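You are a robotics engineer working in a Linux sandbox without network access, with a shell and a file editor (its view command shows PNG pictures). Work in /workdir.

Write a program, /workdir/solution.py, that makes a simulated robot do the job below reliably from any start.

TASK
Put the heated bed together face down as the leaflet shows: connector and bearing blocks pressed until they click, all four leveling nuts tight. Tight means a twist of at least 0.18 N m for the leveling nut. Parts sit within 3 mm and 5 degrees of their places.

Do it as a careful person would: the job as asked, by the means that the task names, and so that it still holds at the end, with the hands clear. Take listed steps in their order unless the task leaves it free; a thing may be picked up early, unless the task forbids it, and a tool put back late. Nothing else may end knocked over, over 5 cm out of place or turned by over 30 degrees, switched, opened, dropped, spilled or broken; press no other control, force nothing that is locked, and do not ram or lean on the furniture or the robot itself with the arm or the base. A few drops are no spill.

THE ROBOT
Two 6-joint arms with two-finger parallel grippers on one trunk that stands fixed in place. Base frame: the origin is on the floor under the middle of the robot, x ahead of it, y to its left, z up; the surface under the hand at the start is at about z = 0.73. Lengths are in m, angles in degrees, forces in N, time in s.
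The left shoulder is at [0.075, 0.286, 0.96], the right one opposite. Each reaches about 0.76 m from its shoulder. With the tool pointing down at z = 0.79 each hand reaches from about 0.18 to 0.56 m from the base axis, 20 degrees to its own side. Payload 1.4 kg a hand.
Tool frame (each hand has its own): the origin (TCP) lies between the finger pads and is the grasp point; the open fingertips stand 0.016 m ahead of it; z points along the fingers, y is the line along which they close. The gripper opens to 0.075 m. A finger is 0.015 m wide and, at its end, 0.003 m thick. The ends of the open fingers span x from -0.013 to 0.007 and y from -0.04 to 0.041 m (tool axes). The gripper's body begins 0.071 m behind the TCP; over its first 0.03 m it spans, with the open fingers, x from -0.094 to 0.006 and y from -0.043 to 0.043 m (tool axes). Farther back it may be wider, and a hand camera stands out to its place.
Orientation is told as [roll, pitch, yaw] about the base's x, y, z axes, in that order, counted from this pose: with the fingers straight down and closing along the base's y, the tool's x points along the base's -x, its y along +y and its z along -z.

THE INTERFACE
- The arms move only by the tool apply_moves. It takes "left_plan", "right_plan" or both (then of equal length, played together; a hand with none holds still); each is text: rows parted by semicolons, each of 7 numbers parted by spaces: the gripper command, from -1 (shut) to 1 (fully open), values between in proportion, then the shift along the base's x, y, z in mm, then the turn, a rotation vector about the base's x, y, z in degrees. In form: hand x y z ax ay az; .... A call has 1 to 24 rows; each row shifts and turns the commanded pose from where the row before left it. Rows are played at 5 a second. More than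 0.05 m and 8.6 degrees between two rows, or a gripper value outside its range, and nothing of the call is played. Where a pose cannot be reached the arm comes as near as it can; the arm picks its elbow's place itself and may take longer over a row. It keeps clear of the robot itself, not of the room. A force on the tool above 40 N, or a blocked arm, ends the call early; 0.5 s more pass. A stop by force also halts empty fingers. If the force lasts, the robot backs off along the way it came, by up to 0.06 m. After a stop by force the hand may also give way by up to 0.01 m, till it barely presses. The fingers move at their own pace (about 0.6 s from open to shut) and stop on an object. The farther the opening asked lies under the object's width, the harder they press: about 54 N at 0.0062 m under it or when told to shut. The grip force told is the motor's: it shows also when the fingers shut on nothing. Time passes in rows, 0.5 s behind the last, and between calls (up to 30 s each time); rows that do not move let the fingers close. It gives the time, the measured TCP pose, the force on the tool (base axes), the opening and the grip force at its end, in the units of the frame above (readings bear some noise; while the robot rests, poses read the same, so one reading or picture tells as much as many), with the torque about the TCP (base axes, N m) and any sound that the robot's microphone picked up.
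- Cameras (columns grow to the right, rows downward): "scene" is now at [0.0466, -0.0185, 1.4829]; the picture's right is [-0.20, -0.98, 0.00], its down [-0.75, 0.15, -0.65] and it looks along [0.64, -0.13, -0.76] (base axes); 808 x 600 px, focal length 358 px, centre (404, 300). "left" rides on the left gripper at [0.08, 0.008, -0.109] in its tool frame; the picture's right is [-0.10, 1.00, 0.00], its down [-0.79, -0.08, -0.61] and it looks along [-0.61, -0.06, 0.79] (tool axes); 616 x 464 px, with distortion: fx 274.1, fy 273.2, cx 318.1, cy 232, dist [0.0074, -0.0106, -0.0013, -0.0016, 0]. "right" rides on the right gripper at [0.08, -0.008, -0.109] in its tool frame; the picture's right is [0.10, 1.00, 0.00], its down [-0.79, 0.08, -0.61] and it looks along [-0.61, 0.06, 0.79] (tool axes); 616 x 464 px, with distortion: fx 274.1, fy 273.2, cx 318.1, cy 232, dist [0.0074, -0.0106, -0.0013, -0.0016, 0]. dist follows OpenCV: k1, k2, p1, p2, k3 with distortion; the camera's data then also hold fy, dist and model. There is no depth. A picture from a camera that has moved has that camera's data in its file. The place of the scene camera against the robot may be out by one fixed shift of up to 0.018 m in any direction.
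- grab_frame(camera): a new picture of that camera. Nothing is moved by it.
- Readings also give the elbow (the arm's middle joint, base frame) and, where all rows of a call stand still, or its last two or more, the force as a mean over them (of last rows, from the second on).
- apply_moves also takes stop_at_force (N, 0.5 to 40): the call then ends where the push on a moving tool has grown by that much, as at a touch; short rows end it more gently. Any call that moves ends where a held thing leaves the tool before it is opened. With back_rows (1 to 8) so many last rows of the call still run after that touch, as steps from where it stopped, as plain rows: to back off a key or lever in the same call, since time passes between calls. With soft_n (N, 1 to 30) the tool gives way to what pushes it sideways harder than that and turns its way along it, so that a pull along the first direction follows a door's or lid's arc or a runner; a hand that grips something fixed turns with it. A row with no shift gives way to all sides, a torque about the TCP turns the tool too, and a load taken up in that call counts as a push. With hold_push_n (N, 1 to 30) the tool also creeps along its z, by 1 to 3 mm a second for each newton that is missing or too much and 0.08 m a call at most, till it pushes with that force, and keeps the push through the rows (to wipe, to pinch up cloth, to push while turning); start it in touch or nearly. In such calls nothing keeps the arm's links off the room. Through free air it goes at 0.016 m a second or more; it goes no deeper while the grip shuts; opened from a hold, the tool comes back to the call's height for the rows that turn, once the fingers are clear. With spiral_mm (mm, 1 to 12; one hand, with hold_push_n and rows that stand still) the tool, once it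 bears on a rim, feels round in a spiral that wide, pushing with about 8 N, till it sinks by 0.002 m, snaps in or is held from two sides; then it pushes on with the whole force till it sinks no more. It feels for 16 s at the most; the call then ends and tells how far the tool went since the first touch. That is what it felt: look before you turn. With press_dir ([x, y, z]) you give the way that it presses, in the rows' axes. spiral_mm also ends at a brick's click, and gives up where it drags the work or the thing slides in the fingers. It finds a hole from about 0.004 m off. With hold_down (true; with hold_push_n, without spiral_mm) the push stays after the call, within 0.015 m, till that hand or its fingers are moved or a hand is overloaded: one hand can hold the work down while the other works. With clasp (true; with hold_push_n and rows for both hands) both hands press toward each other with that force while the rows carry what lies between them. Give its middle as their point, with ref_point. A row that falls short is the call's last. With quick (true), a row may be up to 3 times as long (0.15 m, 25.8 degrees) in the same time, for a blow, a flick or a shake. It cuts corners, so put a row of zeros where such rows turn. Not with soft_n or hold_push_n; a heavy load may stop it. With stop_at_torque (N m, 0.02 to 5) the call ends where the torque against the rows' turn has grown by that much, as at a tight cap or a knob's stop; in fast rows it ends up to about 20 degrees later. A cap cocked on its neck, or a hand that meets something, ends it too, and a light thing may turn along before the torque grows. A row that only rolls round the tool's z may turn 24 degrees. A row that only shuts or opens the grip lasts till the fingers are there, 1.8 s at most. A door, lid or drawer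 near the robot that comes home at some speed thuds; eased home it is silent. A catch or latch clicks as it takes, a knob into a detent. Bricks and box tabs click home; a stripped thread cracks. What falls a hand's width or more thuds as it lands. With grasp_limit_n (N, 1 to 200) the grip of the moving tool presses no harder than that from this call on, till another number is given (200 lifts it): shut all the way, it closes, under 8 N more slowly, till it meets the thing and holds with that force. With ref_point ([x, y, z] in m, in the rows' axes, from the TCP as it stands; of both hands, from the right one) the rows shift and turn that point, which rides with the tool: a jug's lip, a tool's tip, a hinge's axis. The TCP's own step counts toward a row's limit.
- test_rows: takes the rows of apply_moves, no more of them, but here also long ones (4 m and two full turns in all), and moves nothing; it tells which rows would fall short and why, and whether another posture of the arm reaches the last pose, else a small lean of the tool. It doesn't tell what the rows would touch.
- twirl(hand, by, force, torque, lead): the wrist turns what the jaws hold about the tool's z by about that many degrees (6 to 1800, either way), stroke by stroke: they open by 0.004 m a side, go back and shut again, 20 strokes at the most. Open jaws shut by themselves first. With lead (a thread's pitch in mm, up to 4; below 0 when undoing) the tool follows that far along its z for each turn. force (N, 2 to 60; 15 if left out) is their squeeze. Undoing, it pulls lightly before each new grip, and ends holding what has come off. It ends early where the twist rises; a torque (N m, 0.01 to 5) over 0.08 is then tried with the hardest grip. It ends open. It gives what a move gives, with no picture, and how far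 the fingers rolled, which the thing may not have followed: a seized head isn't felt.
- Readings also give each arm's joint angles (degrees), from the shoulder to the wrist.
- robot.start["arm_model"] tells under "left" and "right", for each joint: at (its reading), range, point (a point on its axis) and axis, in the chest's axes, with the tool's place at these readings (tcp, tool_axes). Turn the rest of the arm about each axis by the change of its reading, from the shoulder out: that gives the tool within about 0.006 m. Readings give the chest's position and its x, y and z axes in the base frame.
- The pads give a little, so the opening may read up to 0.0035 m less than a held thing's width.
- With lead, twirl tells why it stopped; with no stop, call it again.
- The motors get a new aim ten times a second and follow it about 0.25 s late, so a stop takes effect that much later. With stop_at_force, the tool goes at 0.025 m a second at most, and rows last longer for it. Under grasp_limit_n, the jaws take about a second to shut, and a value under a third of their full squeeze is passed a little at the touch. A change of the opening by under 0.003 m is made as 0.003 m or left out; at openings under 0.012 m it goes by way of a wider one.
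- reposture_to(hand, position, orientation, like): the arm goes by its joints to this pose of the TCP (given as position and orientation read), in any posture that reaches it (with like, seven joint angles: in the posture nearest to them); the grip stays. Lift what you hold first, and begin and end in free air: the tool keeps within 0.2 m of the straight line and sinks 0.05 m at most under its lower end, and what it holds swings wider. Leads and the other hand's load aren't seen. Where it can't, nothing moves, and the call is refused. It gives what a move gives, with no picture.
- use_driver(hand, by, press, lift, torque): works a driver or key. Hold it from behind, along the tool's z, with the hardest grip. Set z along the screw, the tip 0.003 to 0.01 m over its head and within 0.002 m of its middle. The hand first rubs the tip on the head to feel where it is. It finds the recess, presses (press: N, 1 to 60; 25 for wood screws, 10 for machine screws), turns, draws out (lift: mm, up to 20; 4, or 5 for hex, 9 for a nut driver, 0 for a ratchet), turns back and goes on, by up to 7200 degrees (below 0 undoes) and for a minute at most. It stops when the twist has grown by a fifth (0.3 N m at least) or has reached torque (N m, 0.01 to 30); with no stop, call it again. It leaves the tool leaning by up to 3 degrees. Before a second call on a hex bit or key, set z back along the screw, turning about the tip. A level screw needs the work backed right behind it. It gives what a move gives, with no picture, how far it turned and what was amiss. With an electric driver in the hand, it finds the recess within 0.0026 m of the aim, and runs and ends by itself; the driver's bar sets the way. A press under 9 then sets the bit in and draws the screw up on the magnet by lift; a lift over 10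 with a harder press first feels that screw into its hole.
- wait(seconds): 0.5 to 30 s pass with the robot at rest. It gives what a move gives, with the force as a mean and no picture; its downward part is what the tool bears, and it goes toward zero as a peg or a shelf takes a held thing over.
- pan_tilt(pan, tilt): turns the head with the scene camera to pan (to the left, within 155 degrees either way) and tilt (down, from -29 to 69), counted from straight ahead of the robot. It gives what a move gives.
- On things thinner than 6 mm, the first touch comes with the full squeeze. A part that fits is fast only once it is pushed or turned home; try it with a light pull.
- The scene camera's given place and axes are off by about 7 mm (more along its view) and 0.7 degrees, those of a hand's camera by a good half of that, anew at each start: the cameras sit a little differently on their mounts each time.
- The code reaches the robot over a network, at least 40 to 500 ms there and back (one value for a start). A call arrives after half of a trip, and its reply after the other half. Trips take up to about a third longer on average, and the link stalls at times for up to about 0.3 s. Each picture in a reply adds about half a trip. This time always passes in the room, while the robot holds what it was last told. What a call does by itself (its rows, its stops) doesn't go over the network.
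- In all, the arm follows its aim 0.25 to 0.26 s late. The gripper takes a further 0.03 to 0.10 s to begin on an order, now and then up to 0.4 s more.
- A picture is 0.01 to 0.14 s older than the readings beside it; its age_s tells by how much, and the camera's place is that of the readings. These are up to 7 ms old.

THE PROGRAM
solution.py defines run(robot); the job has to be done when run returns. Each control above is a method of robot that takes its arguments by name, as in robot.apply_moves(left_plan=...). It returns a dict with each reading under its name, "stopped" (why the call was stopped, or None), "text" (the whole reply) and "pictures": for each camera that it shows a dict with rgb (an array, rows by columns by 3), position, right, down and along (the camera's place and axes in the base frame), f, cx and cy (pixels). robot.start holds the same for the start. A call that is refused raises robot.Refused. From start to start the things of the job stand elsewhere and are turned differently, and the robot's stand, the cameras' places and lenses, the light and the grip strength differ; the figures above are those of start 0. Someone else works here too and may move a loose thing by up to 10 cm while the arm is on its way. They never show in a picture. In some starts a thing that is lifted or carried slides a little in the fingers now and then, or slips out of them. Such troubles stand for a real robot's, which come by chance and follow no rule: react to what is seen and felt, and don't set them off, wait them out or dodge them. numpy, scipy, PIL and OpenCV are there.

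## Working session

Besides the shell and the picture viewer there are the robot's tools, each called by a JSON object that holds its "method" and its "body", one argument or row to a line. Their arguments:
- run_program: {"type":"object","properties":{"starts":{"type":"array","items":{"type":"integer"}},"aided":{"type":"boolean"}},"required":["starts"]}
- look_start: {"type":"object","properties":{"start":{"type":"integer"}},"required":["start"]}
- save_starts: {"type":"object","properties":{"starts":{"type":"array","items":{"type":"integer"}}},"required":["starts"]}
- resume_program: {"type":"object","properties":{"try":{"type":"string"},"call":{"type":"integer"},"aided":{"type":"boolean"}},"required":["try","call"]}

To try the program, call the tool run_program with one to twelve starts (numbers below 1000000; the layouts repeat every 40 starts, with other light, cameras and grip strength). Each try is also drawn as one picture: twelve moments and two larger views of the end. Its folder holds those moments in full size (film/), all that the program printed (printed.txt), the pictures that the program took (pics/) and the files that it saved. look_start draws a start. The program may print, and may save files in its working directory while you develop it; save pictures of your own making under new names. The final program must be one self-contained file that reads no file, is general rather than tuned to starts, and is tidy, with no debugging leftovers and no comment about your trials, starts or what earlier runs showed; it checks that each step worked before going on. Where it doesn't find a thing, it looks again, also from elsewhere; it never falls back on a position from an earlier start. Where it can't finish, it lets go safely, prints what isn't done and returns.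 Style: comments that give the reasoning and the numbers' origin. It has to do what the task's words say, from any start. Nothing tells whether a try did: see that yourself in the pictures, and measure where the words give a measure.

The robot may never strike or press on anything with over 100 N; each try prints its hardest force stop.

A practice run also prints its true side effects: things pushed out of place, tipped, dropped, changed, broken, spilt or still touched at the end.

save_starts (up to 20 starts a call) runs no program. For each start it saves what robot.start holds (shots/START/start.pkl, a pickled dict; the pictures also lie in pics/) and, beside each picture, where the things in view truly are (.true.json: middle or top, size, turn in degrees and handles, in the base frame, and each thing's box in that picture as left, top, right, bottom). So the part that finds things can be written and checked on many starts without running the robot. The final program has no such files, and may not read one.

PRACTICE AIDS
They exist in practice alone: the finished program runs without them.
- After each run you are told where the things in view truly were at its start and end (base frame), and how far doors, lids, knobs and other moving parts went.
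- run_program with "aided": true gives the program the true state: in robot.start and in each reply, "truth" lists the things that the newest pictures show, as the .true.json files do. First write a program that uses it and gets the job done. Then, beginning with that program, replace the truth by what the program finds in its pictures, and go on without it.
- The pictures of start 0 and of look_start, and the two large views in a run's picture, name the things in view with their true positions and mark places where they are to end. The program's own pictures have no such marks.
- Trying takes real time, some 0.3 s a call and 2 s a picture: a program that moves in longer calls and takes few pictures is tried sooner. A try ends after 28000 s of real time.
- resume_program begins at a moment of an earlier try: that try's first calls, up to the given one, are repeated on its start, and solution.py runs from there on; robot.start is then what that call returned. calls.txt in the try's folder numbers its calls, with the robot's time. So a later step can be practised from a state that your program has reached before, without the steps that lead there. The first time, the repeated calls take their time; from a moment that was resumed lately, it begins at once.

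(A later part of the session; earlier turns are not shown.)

```bash
cd /workdir; cat src/30_plate.py src/15_parts.py
```

```text
# ---------------------------------------------------------------------------
# The plate as a gauge. Its bright rim is a square of known size, so each picture
# of it tells where the camera is. A Kalman filter learns from that both where the
# plate lies and by how much each arm's readings are off.
# ---------------------------------------------------------------------------

RIM_HALF = 74 * MM  # to the middle of the bright line, which is 2 mm wide
RIM_OUT = np.repeat([rot_z(k * np.pi / 2)[:, 0] for k in range(4)], 48, axis=0)
RIM_ALONG = np.cross(UP, RIM_OUT)
RIM = RIM_OUT * RIM_HALF + RIM_ALONG * np.tile(np.linspace(-70, 70, 48), 4)[:, None] * MM
INSIDE, OUTSIDE = (RIM - 5 * MM * RIM_OUT)[2::4], (RIM + 7 * MM * RIM_OUT - 6 * MM * UP)[2::4]
# What the arm's model leaves unexplained in a camera's pose.
POSE_NOISE = np.diag([(0.2 * MM) ** 2] * 3 + [rad(0.08) ** 2] * 3)


def plate_contrast(view, poses, sigma, counted=slice(None)):
    """For poses of the plate in the camera's axes: how far it is colourless inside and board or table outside,
    at the counted ones of the OUTSIDE points."""
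    green, value = view.greenness(), view.rgb.max(2)
    board = ramp(green, 0.05, 0.15)
    level = np.median(value[green > 0.15]) if (green > 0.15).any() else 100.0
    ground = blurred(np.maximum(board, ramp(value / level, 1.0, 1.3)).astype(np.float32), sigma)
    points = np.vstack([INSIDE[counted], OUTSIDE[counted]])
    pixels = view.lens(apply_all(poses, points))
    (inner, outer), seen = np.hsplit(sample(ground, pixels), 2), np.hsplit(view.shows(pixels), 2)
    return ((outer - inner) * (seen[0] & seen[1])).sum(1) / len(OUTSIDE)


def search_plate(view):
    """The plate's pose, but for quarter turns, from a picture of the whole table; and how clearly it shows."""
    def best(xs, ys, turns):
        poses = np.array([pose(rot_z(turn), (x, y, PLATE_Z)) for turn in turns for x in xs for y in ys])
        scores = plate_contrast(view, inverse(view.pose) @ poses, 1.5)
        return poses[scores.argmax()], scores.max()

    T, _ = best(np.arange(0.25, 0.78, 0.01), np.arange(-0.4, 0.4, 0.01), rad(np.arange(0, 90, 10)))
    near = np.arange(-5, 6) * 2 * MM
    return best(T[0, 3] + near, T[1, 3] + near, heading(T) + rad(np.arange(-8, 9, 2)))


def socket_side(view, T):
    """A score for each quarter turn of T: the white lettering lies opposite the white socket."""
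    x, y = np.meshgrid(np.arange(-28, 28.1, 1.0), np.arange(50, 66, 1.0))
    strip = np.stack([x, y, 0 * x], -1).reshape(-1, 3) * MM
    ends = np.abs(strip[:, 0]) > 18 * MM
    white, scores = view.rgb.min(2), []
    for k in range(4):
        turned = T @ pose(rot_z(k * np.pi / 2))
        socket = sample(white, view.project(apply(turned, strip + 6 * MM * UP)))
        letters = sample(white, view.project(apply(turned, -strip)))
        scores.append(socket[~ends].mean() - socket[ends].mean() + letters[ends].mean())
    return np.array(scores)


def rim_points(view, T, reach, hidden):
    """Looks for the bright line within reach (pixels) of where T puts it: model points, pixels, normals."""
    pixels = view.lens(apply(T, RIM))
    normals = unit(view.lens(apply(T, RIM + MM * RIM_ALONG)) - pixels) @ [[0, -1], [1, 0]]
    across = ((view.lens(apply(T, RIM + MM * RIM_OUT)) - pixels) * normals).sum(1)
    normals *= np.sign(across)[:, None]
    s = np.arange(-reach - 7, reach + 7.01, 0.25)
    profiles = sample(view.rgb[..., ::2].min(2), pixels[:, None] + normals[:, None] * s[:, None], cv2.INTER_CUBIC)
    slope = np.gradient(cv2.GaussianBlur(profiles, (9, 1), 1.5), axis=1)
    half = np.round(np.clip(np.abs(across), 0.9, 5) * 4).astype(int)[:, None]
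    middles, rows = np.flatnonzero(np.abs(s) <= reach), np.arange(len(RIM))[:, None]
    strength = np.minimum(slope[rows, middles - half], -1.5 * slope[rows, middles + half])
    middle, offset = middles[strength.argmax(1)][:, None], 0
    for sign in (1, -1):  # the line's middle lies halfway between its rising and its falling flank
        window = middle - sign * half + np.arange(-3, 4)
        peak = window[rows, (sign * slope[rows, window]).argmax(1)[:, None]]
        a, b, c = (sign * slope[rows, peak + np.arange(-1, 2)]).T
        offset += (s[peak[:, 0]] + 0.25 * np.clip(0.5 * (a - c) / np.minimum(a - 2 * b + c, -1e-6), -1, 1)) / 2
    visible = view.shows(pixels) & ~hidden
    found = visible & (strength.max(1) > 1)
    return RIM[found], (pixels + normals * offset[:, None])[found], normals[found], visible.sum()


def fit_pose(expected, doubt, step, groups, sigma, rounds=3):
    """Robust Gauss-Newton for the small motion of a thing from its expected pose, with covariance doubt.
    groups: (view, camera from outer axes, model points, pixels, normals). Gives motion, covariance, residuals."""
    prior = np.linalg.inv(doubt)
    for _ in range(rounds):
        T, rows, gaps = moved(expected, step), [], []
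        for view, into, points, pixels, normals in groups:
            arms = points @ T[:3, :3].T
            local = apply(into, arms + T[:3, 3])
            gaps.append(((view.lens(local) - pixels) * normals).sum(1))
            n = normals * view.focal / local[:, 2:]
            pull = np.c_[n, -(n * local[:, :2]).sum(1) / local[:, 2]] @ into[:3, :3]
            rows.append(np.hstack([pull, np.cross(arms, pull)]))
        J, gaps = np.vstack(rows), np.concatenate(gaps)
        weights = (0.7 * sigma * (1 + (gaps / sigma) ** 2)) ** -2
        covariance = np.linalg.inv(J.T @ (J * weights[:, None]) + prior)
        step = step - covariance @ (J.T @ (weights * gaps) + prior @ step)
    return step, covariance, gaps


def covered(points, eye, covers):
    """Which points lie behind one of the covers, which are (shape, pose)."""
    hidden = np.zeros(len(points), bool)
    for shape, place in covers:
        hidden |= shape.hides(apply(inverse(place), points), apply(inverse(place), eye), 1.5 * MM)
    return hidden


def rim_hidden(T, covers):
    """The rim points that are covered or that the camera sees at under 15 degrees, where they glare.
    T: the plate in the camera's axes."""
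    eye = inverse(T)[:3, 3]
    return covered(RIM, eye, covers) | (unit(eye - RIM)[:, 2] < math.sin(rad(15)))


class PlateFit:
    """Finds the plate in a picture, as a motion from its expected pose in the camera's axes. A carriage that is in
    place hides much of the rim but is as good a gauge itself; carriage is its pose on the plate, or None."""

    def __init__(self, view, expected, covers, carriage):
        self.view, self.expected, self.covers, self.carriage = view, expected, covers, carriage
        self.sight = carriage is not None and Sight(view, CARRIAGE, [c for c in covers if c[0] is not CARRIAGE.shape])

    @contextlib.contextmanager
    def posed(self, step):
        """For the while, the picture's pose is one in the plate's axes."""
        before, self.view.pose = self.view.pose, inverse(moved(self.expected, step))
        yield
        self.view.pose = before

    def carriage_match(self, poses, sigma):
        """For poses of the plate: how well the carriage's edges run along edges in the picture, blurred by sigma."""
        with self.posed(np.zeros(6)):
            points, _, normals, _ = (a[::2] for a in self.sight.edges(self.carriage))
        # Directions are doubled, so that an edge counts the same from either side.
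        slopes = self.sight.slopes[0] + 1j * self.sight.slopes[1]
        edges = (slopes ** 2).sum(2) / ((np.abs(slopes) ** 2).sum(2) + 40)
        pixels = self.view.lens(apply_all(poses, apply(self.carriage, points)))
        found = sample(blurred(np.dstack([edges.real, edges.imag]), sigma), pixels) @ (1, 1j)
        return ((found / (normals @ (1, 1j)) ** 2).real * self.view.shows(pixels)).sum(1) / (len(points) + 10)

    def draw(self, doubt):
        """Where the plate is too uncertain to look for a thin line: draws poses, and narrows down on the best."""
        random, step, spread = np.random.default_rng(0), np.zeros(6), doubt
        counted = ~covered(OUTSIDE, inverse(self.expected)[:3, 3], self.covers)
        for sigma in (8, 6, 4, 3, 2, 2):
            steps = step + random.normal(size=(1000, 6)) @ np.linalg.cholesky(spread * 2).T
            poses = np.array([moved(self.expected, s) for s in steps])
            scores = plate_contrast(self.view, poses, sigma, counted)
            if self.sight:
                scores += sigma / 2 * self.carriage_match(poses, sigma)
            elite = steps[np.argsort(0.002 * (steps @ np.linalg.inv(doubt) * steps).sum(1) - scores)[:25]]
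            step, spread = elite.mean(0), np.cov(elite.T) + 0.02 * spread
        return step

    def fit(self, doubt, step, widest):
        """Fits the edges, beginning at that motion and looking that many pixels far. Gives the motion, its
        covariance, and the numbers of edge points that agree and that should be visible."""
        view, expected = self.view, self.expected
        hidden = rim_hidden(moved(expected, step), self.covers)
        for reach, sigma in ((widest, 0.4 * widest), (0.6 * widest, 0.2 * widest), (3, 0.7), (2, 0.35)):
            *found, visible = rim_points(view, moved(expected, step), reach, hidden)
            groups = [(view, np.eye(4), *found)]
            if self.sight:  # its edges are less sharp, so every second point will do
                with self.posed(step):
                    points, pixels, normals = (a[::2] for a in self.sight.edge_points(self.carriage, reach)[2:])
                groups.append((view, np.eye(4), apply(self.carriage, points), pixels, normals))
                visible += len(points)
            step, covariance, gaps = fit_pose(expected, doubt, step, groups, sigma)
        agree = np.abs(gaps) < np.where(np.arange(len(gaps)) < len(found[0]), 0.5, 0.8)
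        return step, covariance, agree.sum(), visible


class Gauge:
    """The filter. Its state: the errors of the left arm, of the right arm, and the plate's x, y and turn."""

    def __init__(self, arms, plate):
        self.arms, self.plate = arms, plate
        self.forget()

    def forget(self):
        self.covariance = np.diag(np.r_[ARM_DOUBT, ARM_DOUBT, 0, 0, 0] ** 2)
        self.loosen(12 * MM, rad(3))

    @staticmethod
    def push(shift, turn):
        return np.diag(np.r_[np.zeros(60), shift, shift, turn] ** 2)

    def loosen(self, shift, turn):
        """The plate may have been moved by about that much."""
        self.covariance = self.covariance + self.push(shift, turn)

    def update(self, arm, view, covers=(), carriage=None, strained=False, at_plate=False):
        """Learns from a hand camera's picture and sets the picture's pose. Gives the number of edge points that
        were used: 0 if too few are in view, None if the plate is not where it should be.
        strained: the arm bears on something and is bent, so only the picture's pose is set.
        at_plate: the work is at the plate, which may therefore have been pushed."""
        def seen_from_camera(change):
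            plate = moved(self.plate, np.array([change[-3], change[-2], 0, 0, 0, change[-1]]))
            return inverse(arm.camera(view.state, arm.errors + change[:30])) @ plate

        expected = seen_from_camera(np.zeros(33))
        view.pose = self.plate @ inverse(expected)
        in_view = (view.shows(view.lens(apply(expected, RIM))) & ~rim_hidden(expected, covers)).sum()
        if carriage is not None:
            in_view += view.shows(view.lens(apply(expected @ carriage, CARRIAGE.shape.points))).sum() // 5
        if in_view < 30 or norm(expected[:3, 3]) > 0.5:
            return 0
        first = 30 * SIDES.index(arm.side)
        C = np.zeros((6, 63))
        C[:, np.r_[first:first + 30, 60:63]] = np.transpose(
            [difference(seen_from_camera(change), expected) for change in np.eye(33) * 1e-6]) / 1e-6
        lever = np.eye(6)  # the camera's own small turns show as shifts of the plate
        lever[:3, 3:] = np.cross(expected[:3, 3] - (0, 0, 0.13), np.eye(3))
        noise = lever @ POSE_NOISE @ lever.T * (60 if strained else 1)

        # Where the picture does not fit well, two more stories are tried, each at a price in edge points: the swing
        # joint, which no weight loads, has coasted across its play; or the plate has been pushed.
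        stories, best = [(0, self.covariance, np.zeros(6))], (np.inf,)
        plate = PlateFit(view, expected, covers, carriage)
        if arm.calibrated and not strained:
            stories.append((5, self.covariance, -C[:, first] * arm.errors[PLAY][0]))
        if at_plate:
            stories.append((7, self.covariance + self.push(5 * MM, rad(4)), np.zeros(6)))
        for price, prior, coast in stories:
            doubt = C @ prior @ C.T + noise + 2 * np.outer(coast, coast)
            blur = math.sqrt(np.trace(doubt[:3, :3])) * view.focal[0] / norm(expected[:3, 3])  # in pixels
            for drawn in (False, True)[:1 + (blur > 5)]:
                if best[0] > price + 8:
                    start = plate.draw(doubt) if drawn else np.zeros(6)
                    step, left, agree, visible = plate.fit(doubt, start, np.clip(4 * blur, 4, 10))
                    surprise = step @ np.linalg.solve(doubt, step)
                    P(arm.side, arm.reply['time'], 'S' * strained, carriage is not None, in_view, agree, visible, 'blur', blur, 'chi', surprise, mmdeg(step), price, 'drawn' * drawn, file='gauge')  #D
                    # Two of the four sides agree with any slide along them, so a jump has to have more.
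                    share = 0.62 if max(norm(step[:3]) / (4 * MM), norm(step[3:]) / rad(3)) > 1 else 0.5
                    if agree >= max(share * visible, 15) and surprise < 90:
                        cost = price + surprise / 3 + max(in_view, visible) - agree
                        best = min(best, (cost, prior, coast, doubt, step, left, agree), key=lambda b: b[0])
        if not np.isfinite(best[0]):
            return None
        _, prior, coast, doubt, step, left, agree = best
        if not strained:
            gain = prior @ C.T @ np.linalg.inv(doubt)
            change, covariance, slack = gain @ step, prior - gain @ (doubt - left) @ gain.T, view.state[2]
            self.covariance = (covariance + covariance.T) / 2
            for i, side in enumerate(SIDES):
                self.arms[side].errors += change[30 * i:30 * i + 30]
            slack[0] = np.clip(slack[0] + 2 * coast @ np.linalg.solve(doubt, step), -1, 1)
            self.plate = moved(self.plate, np.array([change[-3], change[-2], 0, 0, 0, change[-1]]))
        view.pose = self.plate @ inverse(moved(expected, step))
        return agree


# ---------------------------------------------------------------------------
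# The things of the job, in mm, measured by fitting edges in close-up pictures.
# A part's origin is under its middle (the relief's: under its stud hole), as it
# stands in the assembly. The plate's origin is the middle of its upper face,
# with the socket towards +y. The board's +y points away from the robot.
# ---------------------------------------------------------------------------

# Heights are counted from the plate, which the cameras measure best; the table is "at about 0.73".
TABLE_Z, BOARD_Z, PLATE_Z = 0.730, 0.742, 0.7488
STUDS = [(-55, 55), (55, 55), (55, -55), (-55, -55)]
SOCKET = (5, 60)
BOARD = Shape([(-350, 350, -150, 150, -12, 0)], step=20)
BOARD_HALF = BOARD.corners[:, :2].max(0)
PLATE = Shape([(-75, 75, -75, 75, -6.8, 0), (-5.4, 15.4, 53.1, 66.9, 0, 7)],
              [(x, y, 2.7, 0, 31) for x, y in STUDS] + [(-32, 55, 2.5, 0, 7)], step=4)
# The leaflet leans back by 27 degrees from a foot 50 mm behind the board; here as four steps.
LEAFLET = Shape([(-260, 260, 185 + z / 2, 400, -12, z + 65) for z in (0, 65, 130, 195)], step=100)
# The two rails on which the carriage waits, in its axes.
RAILS = Shape([(x - 5, x + 5, -32, 32, -9, -0.5) for x in (-29, 29)], step=20)


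class Kind:
    """A kind of part. rests: the ways it can lie, as turns from upright. period: the turn about its upright
    after which it looks the same, 0 if it is round. spot: its radius as a spot of colour on the table.
    holds: where it can be pinched: the turn of the closing line from its y, its width there, and points in
    the middle between the pads, each with a cost for being a poorer one."""

    def __init__(self, name, count, shape, rests, period, spot, holds):
        self.name, self.count, self.shape, self.period, self.spot = name, count, shape, rad(period), spot * MM
        self.rests, self.holds = [rot(rad(r)) for r in rests], holds


def spacer_shape(height):
    return Shape(rods=[(0, 0, 7.8, 0, height)], rings=[((0, 0, z), 2.8, 2) for z in (0, height)])


UPRIGHT, OVER, ON_X, ON_Y = (0, 0, 0), (180, 0, 0), (0, 90, 0), (90, 0, 0)
RELIEF = Kind("strain relief", 1,
              Shape([(-9, 32, -8, 8, 0, 4.8), (13.6, 30.5, 8, 38, 0, 4), (13.6, 16, 8, 38, 0, 13),
                     (28.1, 30.5, 8, 38, 0, 13)],
                    rings=[((x, 0, z), 2.8, 2) for x in (0, 23) for z in (0, 4.8)], step=2),
              [UPRIGHT, (0, 100, 0), (153, 0, 0), OVER, ON_Y, (-90, 0, 0)], 360, 18,
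              [(90, 16.9, {(22, 17, 8): 0, (22, 23, 8): 0.3, (22, 30, 7): 1}),
               (0, 16, {(-2, 0, 5): 0.5, (2, 0, 5): 0.5})])
CONNECTOR = Kind("connector", 1,
                 Shape([(-9, 9, -6, 6, 7, 20), (-8, 8, -4.5, 4.5, 0, 7)],
                       rings=[((x, 0, 20), 1.8, 2) for x in (-4.2, 4.2)], step=1.3),
                 [UPRIGHT, OVER, ON_X, ON_Y], 180, 11,
                 [(0, 12, {(0, 0, 15): 0}), (90, 18, {(0, 0, 15): 0, (0, -2.5, 14): 0.4, (0, 2.5, 14): 0.4})])
SHORT_SPACER = Kind("short spacer", 1, spacer_shape(13), [UPRIGHT, ON_Y], 0, 9, [(0, 16, {(0, 0, 7.5): 0})])
TALL_SPACER = Kind("tall spacer", 3, spacer_shape(18), [UPRIGHT, ON_Y], 0, 10,
                   [(0, 16, {(0, 0, 9): 0, (0, 0, 12): 0.1})])
CARRIAGE = Kind("carriage", 1,
                Shape([(44, 66, -66, 66, 0, 4), (-66, -44, -66, 66, 0, 4), (-44, 44, -22, 22, 0, 4)],
                      [(x, y, 2, 4, 10) for x in (-22, 22) for y in (-10, 10)],
                      [((x, y, 4), 2.9, 2) for x, y in STUDS], step=4),
                [UPRIGHT], 180, 0,
                [(0, 44, {(0, 0, 3): 0}), (90, 22, {(x, y, 3): 1.5 for x in (-55, 55) for y in (-42, 42)})])
# A block is 26 x 32 x 25, but its rounded edges show a little further in.
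SEAM = [(12.6 * x, 15.85 * y, 6.8) for x, y in ((1, 1), (-1, 1), (-1, -1), (1, -1))]
BLOCK = Kind("bearing block", 2,
             Shape([(-12.6, 12.6, -15.85, 15.85, 0, 24.55)],
                   rings=[((0, y, 16.2), r, 1) for y in (-16.7, 16.7) for r in (3.8, 7.6)],
                   lines=list(zip(SEAM, SEAM[1:] + SEAM[:1])), step=2),
             [UPRIGHT, OVER, ON_X, ON_Y], 180, 17, [(0, 32, {(0, 0, 14): 0}), (90, 26, {(0, 0, 14): 0})])
NUT = Kind("leveling nut", 4,
           Shape(rods=[(0, 0, 19, 3, 12.4), (0, 0, 7, 0, 3)], rings=[((0, 0, 12.6), r, 2) for r in (2.5, 4.9)], step=2),
           [UPRIGHT, OVER, ON_Y], 0, 19, [(0, 38, {(0, 0, 7.7): 0, (0, 0, 9.5): 0.4})])
KINDS = (RELIEF, CONNECTOR, SHORT_SPACER, TALL_SPACER, CARRIAGE, BLOCK, NUT)
# A block's four sides and a nut's two faces have much the same edges: these poses put one in another's place.
# Marks tell them apart, the bearings' steel ends and the ring of brass; each with its centre, radius and normal.
LOOK_ALIKES = {BLOCK: [turned(np.eye(4), rot_y(k * np.pi / 2), 12.3 * MM * UP) for k in range(4)],
               NUT: [turned(np.eye(4), rot_x(k * np.pi), 7.7 * MM * UP) for k in range(2)]}
MARKS = {BLOCK: [((0, 16.7 * out, 16.2), 6, (0, out, 0)) for out in (1, -1)], NUT: [((0, 0, 12.6), 3.7, (0, 0, 1))]}
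# How high over their seats these sit before they are pressed in or screwed down.
START_HEIGHTS = {CONNECTOR: 1.5 * MM, BLOCK: 1.5 * MM, NUT: 5 * MM}


class Part:
    def __init__(self, kind, T):
        self.kind, self.pose = kind, T
        self.raised, self.tight = 0.0, False  # once mounted: how high it still sits, and whether it is done with

    @property
    def centre(self):
        return apply(self.pose, self.kind.shape.centre)


def lowest(kind, T):
    return apply(T, kind.shape.corners)[:, 2].min()


def highest(kind, T):
    return apply(T, kind.shape.corners)[:, 2].max()


def finger(opening, side):
    """The corners of one finger, in mm: 3 mm thick at its tip, 26 mm at its root on the camera's side."""
    return np.array([(x, side * (opening / MM / 2 + y), z) for x, z, thick in
                     ((6.5, 16, 3), (-7, 16, 3), (6.5, -58, 26), (-94, -58, 9)) for y in (0, thick)])


@functools.lru_cache(None)
def gripper_points(opening_mm):
    """Points on the skin of the hand, close together near the fingertips; and for each, how far it has to keep
    from things beside it and below it. That grows by 4 in 100 from the tips, for a lean of 2 degrees, and
    beyond the fingers also makes up for the gaps between the points."""
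    points = []
    for side in (1, -1):
        corners = finger(opening_mm * MM, side)
        for z in (16, 13, 10, 6, 2, -3, -9, -16, -24, -34, -46, -58):
            share = (16 - z) / 74
            near = corners[0:2] + share * (corners[4:6] - corners[0:2])
            far = corners[2:4] + share * (corners[6:8] - corners[2:4])
            points += [a + t * (b - a) for a, b in zip(near, far) for t in np.linspace(0, 1, 3 + int(6 * share))]
    on_fingers = len(points)
    points += itertools.product(np.linspace(-94, 6, 5), np.linspace(-45, 45, 4), (-62, -101))  # body
    points += itertools.product((-76, -12), (-32, 32), (-140, -200))                           # wrist
    camera = rot_y(rad(-38))  # a 30 mm cube behind the lens, which sits 8 mm to one side or the other
    points += [camera @ p + (80, 0, -109) for p in itertools.product((-16, 16), (-25, 0, 25), (1, -32))]
    points = np.array(points, float)
    lean = 0.04 * np.maximum(np.hypot(points[:, 0], points[:, 2] - 16) - 7, 0)
    beyond = np.arange(len(points)) >= on_fingers
    return points * MM, (lean + 8 * beyond) * MM, (1.2 + lean + 2 * beyond) * MM
```

```bash
cd /workdir; cat src/20_arm.py
```

```text
# ---------------------------------------------------------------------------
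# The arm. Sizes and ranges are those of robot.start["arm_model"]. The six joints
# are: swing, shoulder, elbow, wrist pitch, wrist side and roll.
# ---------------------------------------------------------------------------

SIDES = ("left", "right")
ARM_BASE = {"left": np.array([0.06, 0.3, 0.96]), "right": np.array([0.06, -0.3, 0.96])}
SHOULDER_OUT, UPPER_ARM, WRIST_LINK = 0.02, 0.264, 0.074
FOREARM, ELBOW_BEND = math.hypot(0.245, 0.06), math.atan2(0.06, 0.245)
WRIST_TO_TCP = np.array([0.044, 0.0, 0.1663])
POINTING_DOWN = np.diag([-1.0, 1.0, -1.0])
# The ranges less some 5 degrees, which commands need to overcome friction; the elbow
# also keeps 18 degrees from being straight, where a pose no longer tells the joints.
JOINT_LOW, JOINT_HIGH = rad([-140, -80, 32, -82, -82, -113]), rad([140, 112, 165, 82, 82, 113])
LINK_MASSES = (1.47, 0.98, 0.47, 0.4, 0.75)  # kg, typical of such an arm; only their ratios matter
RESERVE = rad([3, 3, 12, 4, 4, 4])  # how far corrections may go beyond the ranges that are planned with
FULL_OPENING = 75 * MM


def chain(side, q):
    """The tool's pose, and each joint's axis and a point on it."""
    swing = rot_z(q[0])
    shoulder = ARM_BASE[side] + swing[:, 0] * SHOULDER_OUT
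    elbow = shoulder + (swing @ rot_y(q[1]))[:, 2] * UPPER_ARM
    pitch = elbow + (swing @ rot_y(q[1] + q[2] - ELBOW_BEND))[:, 2] * FOREARM
    pitched = swing @ rot_y(q[1] + q[2] + q[3] - np.pi)
    wrist = pitch - pitched[:, 2] * WRIST_LINK
    leaned = pitched @ rot_x(q[4])
    R = leaned @ rot_z(q[5]) @ POINTING_DOWN
    axes = np.array([UP, swing[:, 1], swing[:, 1], swing[:, 1], pitched[:, 0], leaned[:, 2]])
    return pose(R, wrist + R @ WRIST_TO_TCP), axes, np.array([ARM_BASE[side], shoulder, elbow, pitch, wrist, wrist])


def jacobian(side, q):
    T, axes, points = chain(side, q)
    return np.vstack([np.cross(axes, T[:3, 3] - points).T, axes.T])


def joints_for(side, T):
    """The joints that give a pose, or each of an array of poses, elbow up; not numbers where it is too far away."""
    x, y, z = (T[..., :3, 3] - T[..., :3, :3] @ WRIST_TO_TCP - ARM_BASE[side]).T
    swing, R = np.arctan2(y, x), (T[..., :3, :3] @ POINTING_DOWN).T
    ahead, across = np.cos(swing) * R[:, 0] + np.sin(swing) * R[:, 1], np.cos(swing) * R[:, 1] - np.sin(swing) * R[:, 0]
    pitch, lean = np.arctan2(ahead[2], R[2, 2]), -np.arcsin(np.clip(across[2], -1, 1))
    r, z = np.hypot(x, y) - SHOULDER_OUT + WRIST_LINK * np.sin(pitch), z + WRIST_LINK * np.cos(pitch)
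    c = (r * r + z * z - UPPER_ARM ** 2 - FOREARM ** 2) / (2 * UPPER_ARM * FOREARM)
    bend = np.arccos(np.where(np.abs(c) <= 1, c, np.nan))
    shoulder = np.arctan2(r, z) - np.arctan2(FOREARM * np.sin(bend), UPPER_ARM + FOREARM * c)
    elbow = bend + ELBOW_BEND
    return np.array([swing, shoulder, elbow, pitch + np.pi - shoulder - elbow, lean, np.arctan2(*across[:2])]).T


def weight_torques(side, q):
    """The torque that the arm's own weight puts on each joint."""
    T, axes, points = chain(side, q)
    centres = [*(points[1:4] + points[2:5]) / 2, points[4], points[4] + T[:3, :3] @ (0.01, 0, 0.07)]
    torques = np.zeros(6)
    for last, (mass, centre) in enumerate(zip(LINK_MASSES, centres), 2):
        arm = centre - points[:last]
        torques[:last] += 9.81 * mass * (arm[:, 0] * axes[:last, 1] - arm[:, 1] * axes[:last, 0])
    return torques


def read_tool(side, reply):
    roll, pitch, yaw = rad(reply[side + "_orientation"])
    return pose(rot_z(yaw) @ rot_y(pitch) @ rot_x(roll) @ POINTING_DOWN, reply[side + "_position"])


def heard(reply):
    return re.findall("snap|click|pop", " ".join(re.findall("heard:.*", reply["text"])))


def read_joints(side, reply):
    """Joints and pose are both told rounded (0.1 degree, 0.1 mm); together they tell the joints finer."""
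    j, sign = rad(reply[side + "_joint angles"]), 1 if side == "right" else -1
    q = np.array([sign * j[0], j[1], j[3], j[4], -sign * (j[5] - np.pi / 2), -sign * j[6]])
    weight = np.array([rad(0.04) / (0.1 * MM)] * 3 + [0.8] * 3)
    J, gap = jacobian(side, q) * weight[:, None], difference(read_tool(side, reply), chain(side, q)[0]) * weight
    return q + np.linalg.solve(J.T @ J + np.eye(6), J.T @ gap)


# The links are not quite where the motors tell. What is unknown about that, as one vector for each arm:
OFFSET, SAG, PLAY, STAND, MOUNT = (slice(i, i + 6) for i in range(0, 30, 6))
ARM_GUESS = np.concatenate([np.zeros(6),                                # each joint's zero
                            rad([0, 0.04, 0.04, 0.28, 0.8, 0]),         # its sag for 1 N m
                            rad([0.18, 0.07, 0.02, 0.02, 0.08, 0.03]),  # half its play
                            rad([0, 0, 0, 0, -0.8, 0]),                 # how the robot stands
                            np.zeros(6)])                               # how the camera sits
ARM_DOUBT = np.concatenate([rad([0.8, 0.8, 0.8, 2.5, 2.5, 2.5]),
                            rad([1e-4, 0.02, 0.03, 0.1, 0.3, 1e-4]),
                            rad([0.08, 0.05, 0.04, 0.04, 0.06, 0.04]),
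                            [5 * MM, 5 * MM, 10 * MM], rad([0.4, 0.6, 1e-3]),
                            [3 * MM, 3 * MM, 6 * MM], rad([0.4, 0.4, 0.4])])

# Dry friction, per joint: by LAG a moving joint trails its command when it comes to rest. A joint at
# rest does not follow small commands at all, but a pulse of one row moves it by
# PULSE_GAIN * (height - PULSE_FLOOR), give or take PULSE_SCATTER. That allows steps of half a mm.
LAG = rad([0.25, 1.3, 0.9, 0.8, 0.5, 0.6])
STIFFNESS = np.array([80, 80, 80, 10, 10, 10])  # N m for each radian between command and joint
PULSE_FLOOR = rad([0.8, 2.45, 1.6, 1.1, 0.9, 1.0])
PULSE_GAIN = np.array([0.4, 0.55, 0.5, 0.36, 0.32, 0.33])
PULSE_SCATTER = rad([0.1, 0.11, 0.25, 0.09, 0.04, 0.08])


def quietest_step(J, miss):
    """The step against this miss by those joints that promise the least error: each one that is moved adds its
    scatter, and a small lean of the tool is a good price for a quiet wrist joint doing a big one's work."""
    levers, best = (J * J).sum(0), (np.inf, None)
    for used in (list(c) for n in range(1, 6) for c in itertools.combinations((0, 2, 3, 4, 5), n)):
        step = np.zeros(6)
        step[used] = np.linalg.solve(J[:, used].T @ J[:, used] + np.diag(0.02 * levers[used]), J[:, used].T @ miss)
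        error = ((miss - J @ step) ** 2).sum() + (levers * (PULSE_SCATTER ** 2 + 0.04 * step ** 2))[used].sum()
        best = min(best, (error, step), key=lambda b: b[0])
    return best[1]


class Arm:
    """One arm: its readings, its command, and what is known about where it truly is."""

    def __init__(self, robot, side, sounds):
        self.robot, self.side, self.sounds, self.errors = robot, side, sounds, ARM_GUESS.copy()
        self.reply = robot.start
        self.q, self.slack = read_joints(side, robot.start), np.zeros(6)
        self.command, self.grip = read_tool(side, robot.start), 1.0
        self.mount = inverse(self.command) @ View(robot.start["pictures"][side]).pose
        # Each for turning back and forth, as they differ; both are learnt on the way.
        self.lag, self.floor = np.array([LAG, LAG]), np.array([PULSE_FLOOR, PULSE_FLOOR])
        self.calibrated, self.adrift = False, False
        self.obstacles = []  # what is too tall to pass over, each with the inverse of its pose

    def reading(self, name):
        return self.reply[f"{self.side}_{name}"]

    @property
    def opening(self):
        return self.reading("opening")

    def state(self, q=None):
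        """All that the true pose depends on besides the errors."""
        q = self.q if q is None else q
        return q, weight_torques(self.side, q), self.slack

    def stand(self, errors):
        return moved(pose(p=ARM_BASE[self.side]), errors[STAND]) @ pose(p=-ARM_BASE[self.side])

    def tool(self, state=None, errors=None):
        """Where the tool truly is."""
        q, torques, slack = state or self.state()
        e = self.errors if errors is None else errors
        return self.stand(e) @ chain(self.side, q + e[OFFSET] + e[SAG] * torques - e[PLAY] * slack)[0]

    def camera(self, state=None, errors=None):
        e = self.errors if errors is None else errors
        return self.tool(state, e) @ self.mount @ moved(np.eye(4), e[MOUNT])

    def joints(self, T):
        """The readings at which the tool is truly at T, sag and play aside. T may be an array of poses."""
        return joints_for(self.side, inverse(self.stand(self.errors)) @ T) - self.errors[OFFSET]

    def solve(self, T, spare=0.0):
        """The readings at which the tool is truly at T, play aside; None if that is out of reach."""
        q = self.joints(T)
        if not ((q > JOINT_LOW + spare) & (q < JOINT_HIGH - spare)).all():
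            return None
        return q - self.errors[SAG] * weight_torques(self.side, q)

    def reach(self, T):
        q = self.solve(T, -RESERVE)
        if q is None:
            raise Trouble(f"the {self.side} hand does not reach {T[:3, 3].round(2)}")
        return q

    def note(self, reply, way=()):
        """Takes a reply in. way: the joints passed, which tell on which side of its play each joint ends."""
        q = read_joints(self.side, reply)
        play = np.maximum(self.errors[PLAY], rad(0.01))
        for step in np.diff([self.q, *way, q], axis=0):
            self.slack = np.clip(self.slack + step / play, -1, 1)
        self.q, self.reply = q, reply
        self.sounds += heard(reply)

    def play(self, commands, way=(), **options):
        """Plays joint commands as rows. True if all ran; else the command is set anew where the arm is."""
        rows = []
        for q in commands:
            T = chain(self.side, q)[0]
            step = difference(T, self.command)
            parts = int(max(norm(step[:3]) / 0.049, norm(step[3:]) / rad(8.5))) + 1
            rows += [np.r_[self.grip, step[:3] / MM / parts, deg(step[3:]) / parts]] * parts
            self.command = T
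        for first in range(0, len(rows), 24):
            plan = ";".join(" ".join(f"{v:.5f}" for v in row) for row in rows[first:first + 24])
            reply = self.robot.apply_moves(**{self.side + "_plan": plan}, **options)
            self.note(reply, way if first + 24 >= len(rows) and not reply["stopped"] else ())
            if reply["stopped"]:
                self.command, self.adrift = read_tool(self.side, reply), True
                return False
        return True

    def anchor(self, q):
        """Rows are steps from the robot's own command, which it shifts after a stop or a row that fell short.
        Only reposture_to sets it outright. For free air. False if the robot, keeping clear of itself, does not
        let the arm get there; friction alone leaves a joint 2 degrees off at most."""
        T, self.adrift = chain(self.side, q)[0], False
        R = T[:3, :3] @ POINTING_DOWN
        angles = deg([math.atan2(R[2, 1], R[2, 2]), -math.asin(R[2, 0]), heading(R)])
        with contextlib.suppress(self.robot.Refused):
            self.note(self.robot.reposture_to(hand=self.side, position=T[:3, 3].tolist(), orientation=angles.tolist(),
                                              like=self.reading("joint angles")))
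            self.command = T
        there = np.abs(self.q - q).max() < rad(4)
        if self.reply["stopped"] or not there:
            self.command = read_tool(self.side, self.reply)
        P('anchor', self.side, self.reply['time'], deg(self.q - q), file='pulses')  #D
        return there

    def trailing(self, lead):
        """By how much the joints trail when they move forth (1) or back (-1)."""
        return lead * np.where(lead > 0, self.lag[1], self.lag[0])

    def glide(self, way, free=False, **options):
        """Runs through these joints, one a row. The commands lead by the lag, so that the arm keeps to the way.
        free: nothing is touched, so what the joints fall short by tells their lag."""
        way = np.array([*way, way[-1]])
        lead, run, commands = np.zeros(6), np.zeros(6), []
        for step, q in zip(np.diff([self.q, *way], axis=0), way):
            lead, run = np.clip(lead + step / rad(0.25), -1, 1), np.where(run * step < 0, 0, run) + step
            commands.append(q + self.trailing(lead))
        done = self.play(commands, way[:-3], **options)
        short = (way[-1] - self.q) * np.sign(run)
        if done and free and not self.adrift and np.abs(short).max() < rad(1.5):
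            learnt = (run > 0).astype(int), np.arange(6)
            self.lag[learnt] = np.clip(self.lag[learnt] + 0.3 * short * (np.abs(run) > rad(1.5)), 0, 2.5 * LAG)
        P('glide', self.side, done, free, deg(short), deg(run), file='glides')  #D
        return done

    def pulse(self, step):
        """Moves the joints by about that step (2 degrees at most) and leaves the motors without strain."""
        start, slack, up, active = self.q, self.slack, (step > 0).astype(int), step != 0
        floor = self.floor[up, np.arange(6)]
        if not self.play([start, start + np.sign(step) * floor + step / PULSE_GAIN, start]):
            return False
        P('  did', (100 * deg(self.q - start)).round(), file='pulses')  #D
        if (np.abs(self.q - start) * ~active).max() > rad(0.3):  # joints creep if the robot's command has shifted
            self.anchor(self.q)
            return True
        self.slack = np.where(active, self.slack, slack)  # what the other joints' readings did is noise
        # Friction differs with posture and load, so the floor is set right by what came of the pulse.
        done = (self.q - start) * np.sign(step)
        short = np.where(done < rad(0.03), np.maximum(np.abs(step), rad(0.15)), np.abs(step) - done) / PULSE_GAIN
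        trust = 0.4 / (1 + np.abs(step) / rad(0.5))
        self.floor[up, np.arange(6)] = np.clip(floor + active * trust * short, 0.4 * PULSE_FLOOR, 3 * PULSE_FLOOR)
        return True

    def levers(self, point):
        """How each joint moves a point given in the tool's axes."""
        J = jacobian(self.side, self.q)
        J[:3] += np.cross(J[3:].T, self.tool()[:3, :3] @ point).T
        return J

    def gap(self, T, point):
        """The motion from where the tool is to T, as that of a point given in the tool's axes."""
        return difference(T @ pose(p=point), self.tool() @ pose(p=point))

    def aim(self, T, point, within, heights, pulses=8):
        """Pulses the tool to a place between these heights over T, from which the shoulder alone brings it to T.
        A single joint's way is the only one that friction cannot bend. within: the allowed miss across, in
        lean and in turn. Pulses cannot take a lean out; they are only kept from adding much to it."""
        scale = np.array(within)[[0, 0, 0, 1, 1, 2]]
        for _ in range(pulses):
            J, gap = self.levers(point), self.gap(T, point)
            lowered = (np.eye(6) - np.outer(J[:, 1], np.eye(6)[2]) / J[2, 1]) / scale[:, None]
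            miss, step = lowered @ gap, np.zeros(6)
            # Long pulses stray, also downwards, so they are made higher up.
            low, high = np.add(heights, np.clip(0.7 * (norm(miss[:2]) * scale[0] - 3 * MM), 0, 8 * MM))
            if max(norm(miss[:2]), abs(miss[5])) > 1 and -gap[2] > low - 2.5 * MM:
                miss[3:5] /= max(1.0, norm(miss[3:5]))
                step = quietest_step(lowered @ J, miss)
                step += np.maximum(self.errors[PLAY], 0) * (np.sign(step) - self.slack) * (step != 0)
            height = J[2] @ step - gap[2]
            if not low < height < high:
                step[1] = ((low + high) / 2 - height) / J[2, 1]
            P('aim', _, mmdeg(lowered @ gap * scale), 'h', -gap[2] * 1e3, 'step', (100 * deg(step)).round(), file='pulses')  #D
            if not step.any() or not self.pulse(step * min(1.0, rad(2) / np.abs(step).max())):
                return

    def lower(self, depth, point):
        """Lets the shoulder alone take the point down by that much, 4 mm a row, or press with 0.4 N for each mm
        left. On a short way one row goes further, to break the joint loose. Gives the last command."""
        shoulder, turn = np.eye(6)[1], -depth / self.levers(point)[2, 1]
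        start, n = self.q + shoulder * self.lag[1, 1], int(abs(depth) / (4 * MM)) + 1
        self.play([start + shoulder * t for t in (*np.arange(1, n) * turn / n, max(turn, LAG[1]), turn, turn)])
        return start + shoulder * turn

    def wobble(self, command, size, twist):
        """The soft wrist joints strain round in a circle about the command, twice. A part that bears on the
        flank of a round tip slides downhill more easily than uphill, so this works it onto the peg."""
        turns = np.arange(12) * np.pi / 3
        sway = np.c_[np.zeros((12, 3)), np.cos(turns), np.sin(turns), np.sin(turns / 2)]
        swaying = command + sway * (LAG + (0, 0, 0, size, 0.7 * size, twist))
        self.play([*swaying, command + np.eye(6)[5] * LAG[5], command])

    def spring(self, force, point):
        """How far each joint's command has to be ahead for its spring to bear its share of a force at the point."""
        return force @ self.levers(point)[:3] / STIFFNESS

    def strain(self, force, point):
        """The same for a joint at rest, whose friction has to be overcome as well."""
        ahead = self.spring(force, point)
        return ahead + self.trailing(np.clip(ahead / LAG, -1, 1))

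    def set_opening(self, opening, squeeze=None):
        """Works the fingers while the arm stands still; four rows, as they take 0.6 s and may begin late."""
        self.grip = float(np.clip(2 * opening / FULL_OPENING - 1, -1, 1))
        self.play([self.q] * 4, **({"grasp_limit_n": squeeze} if squeeze else {}))
```

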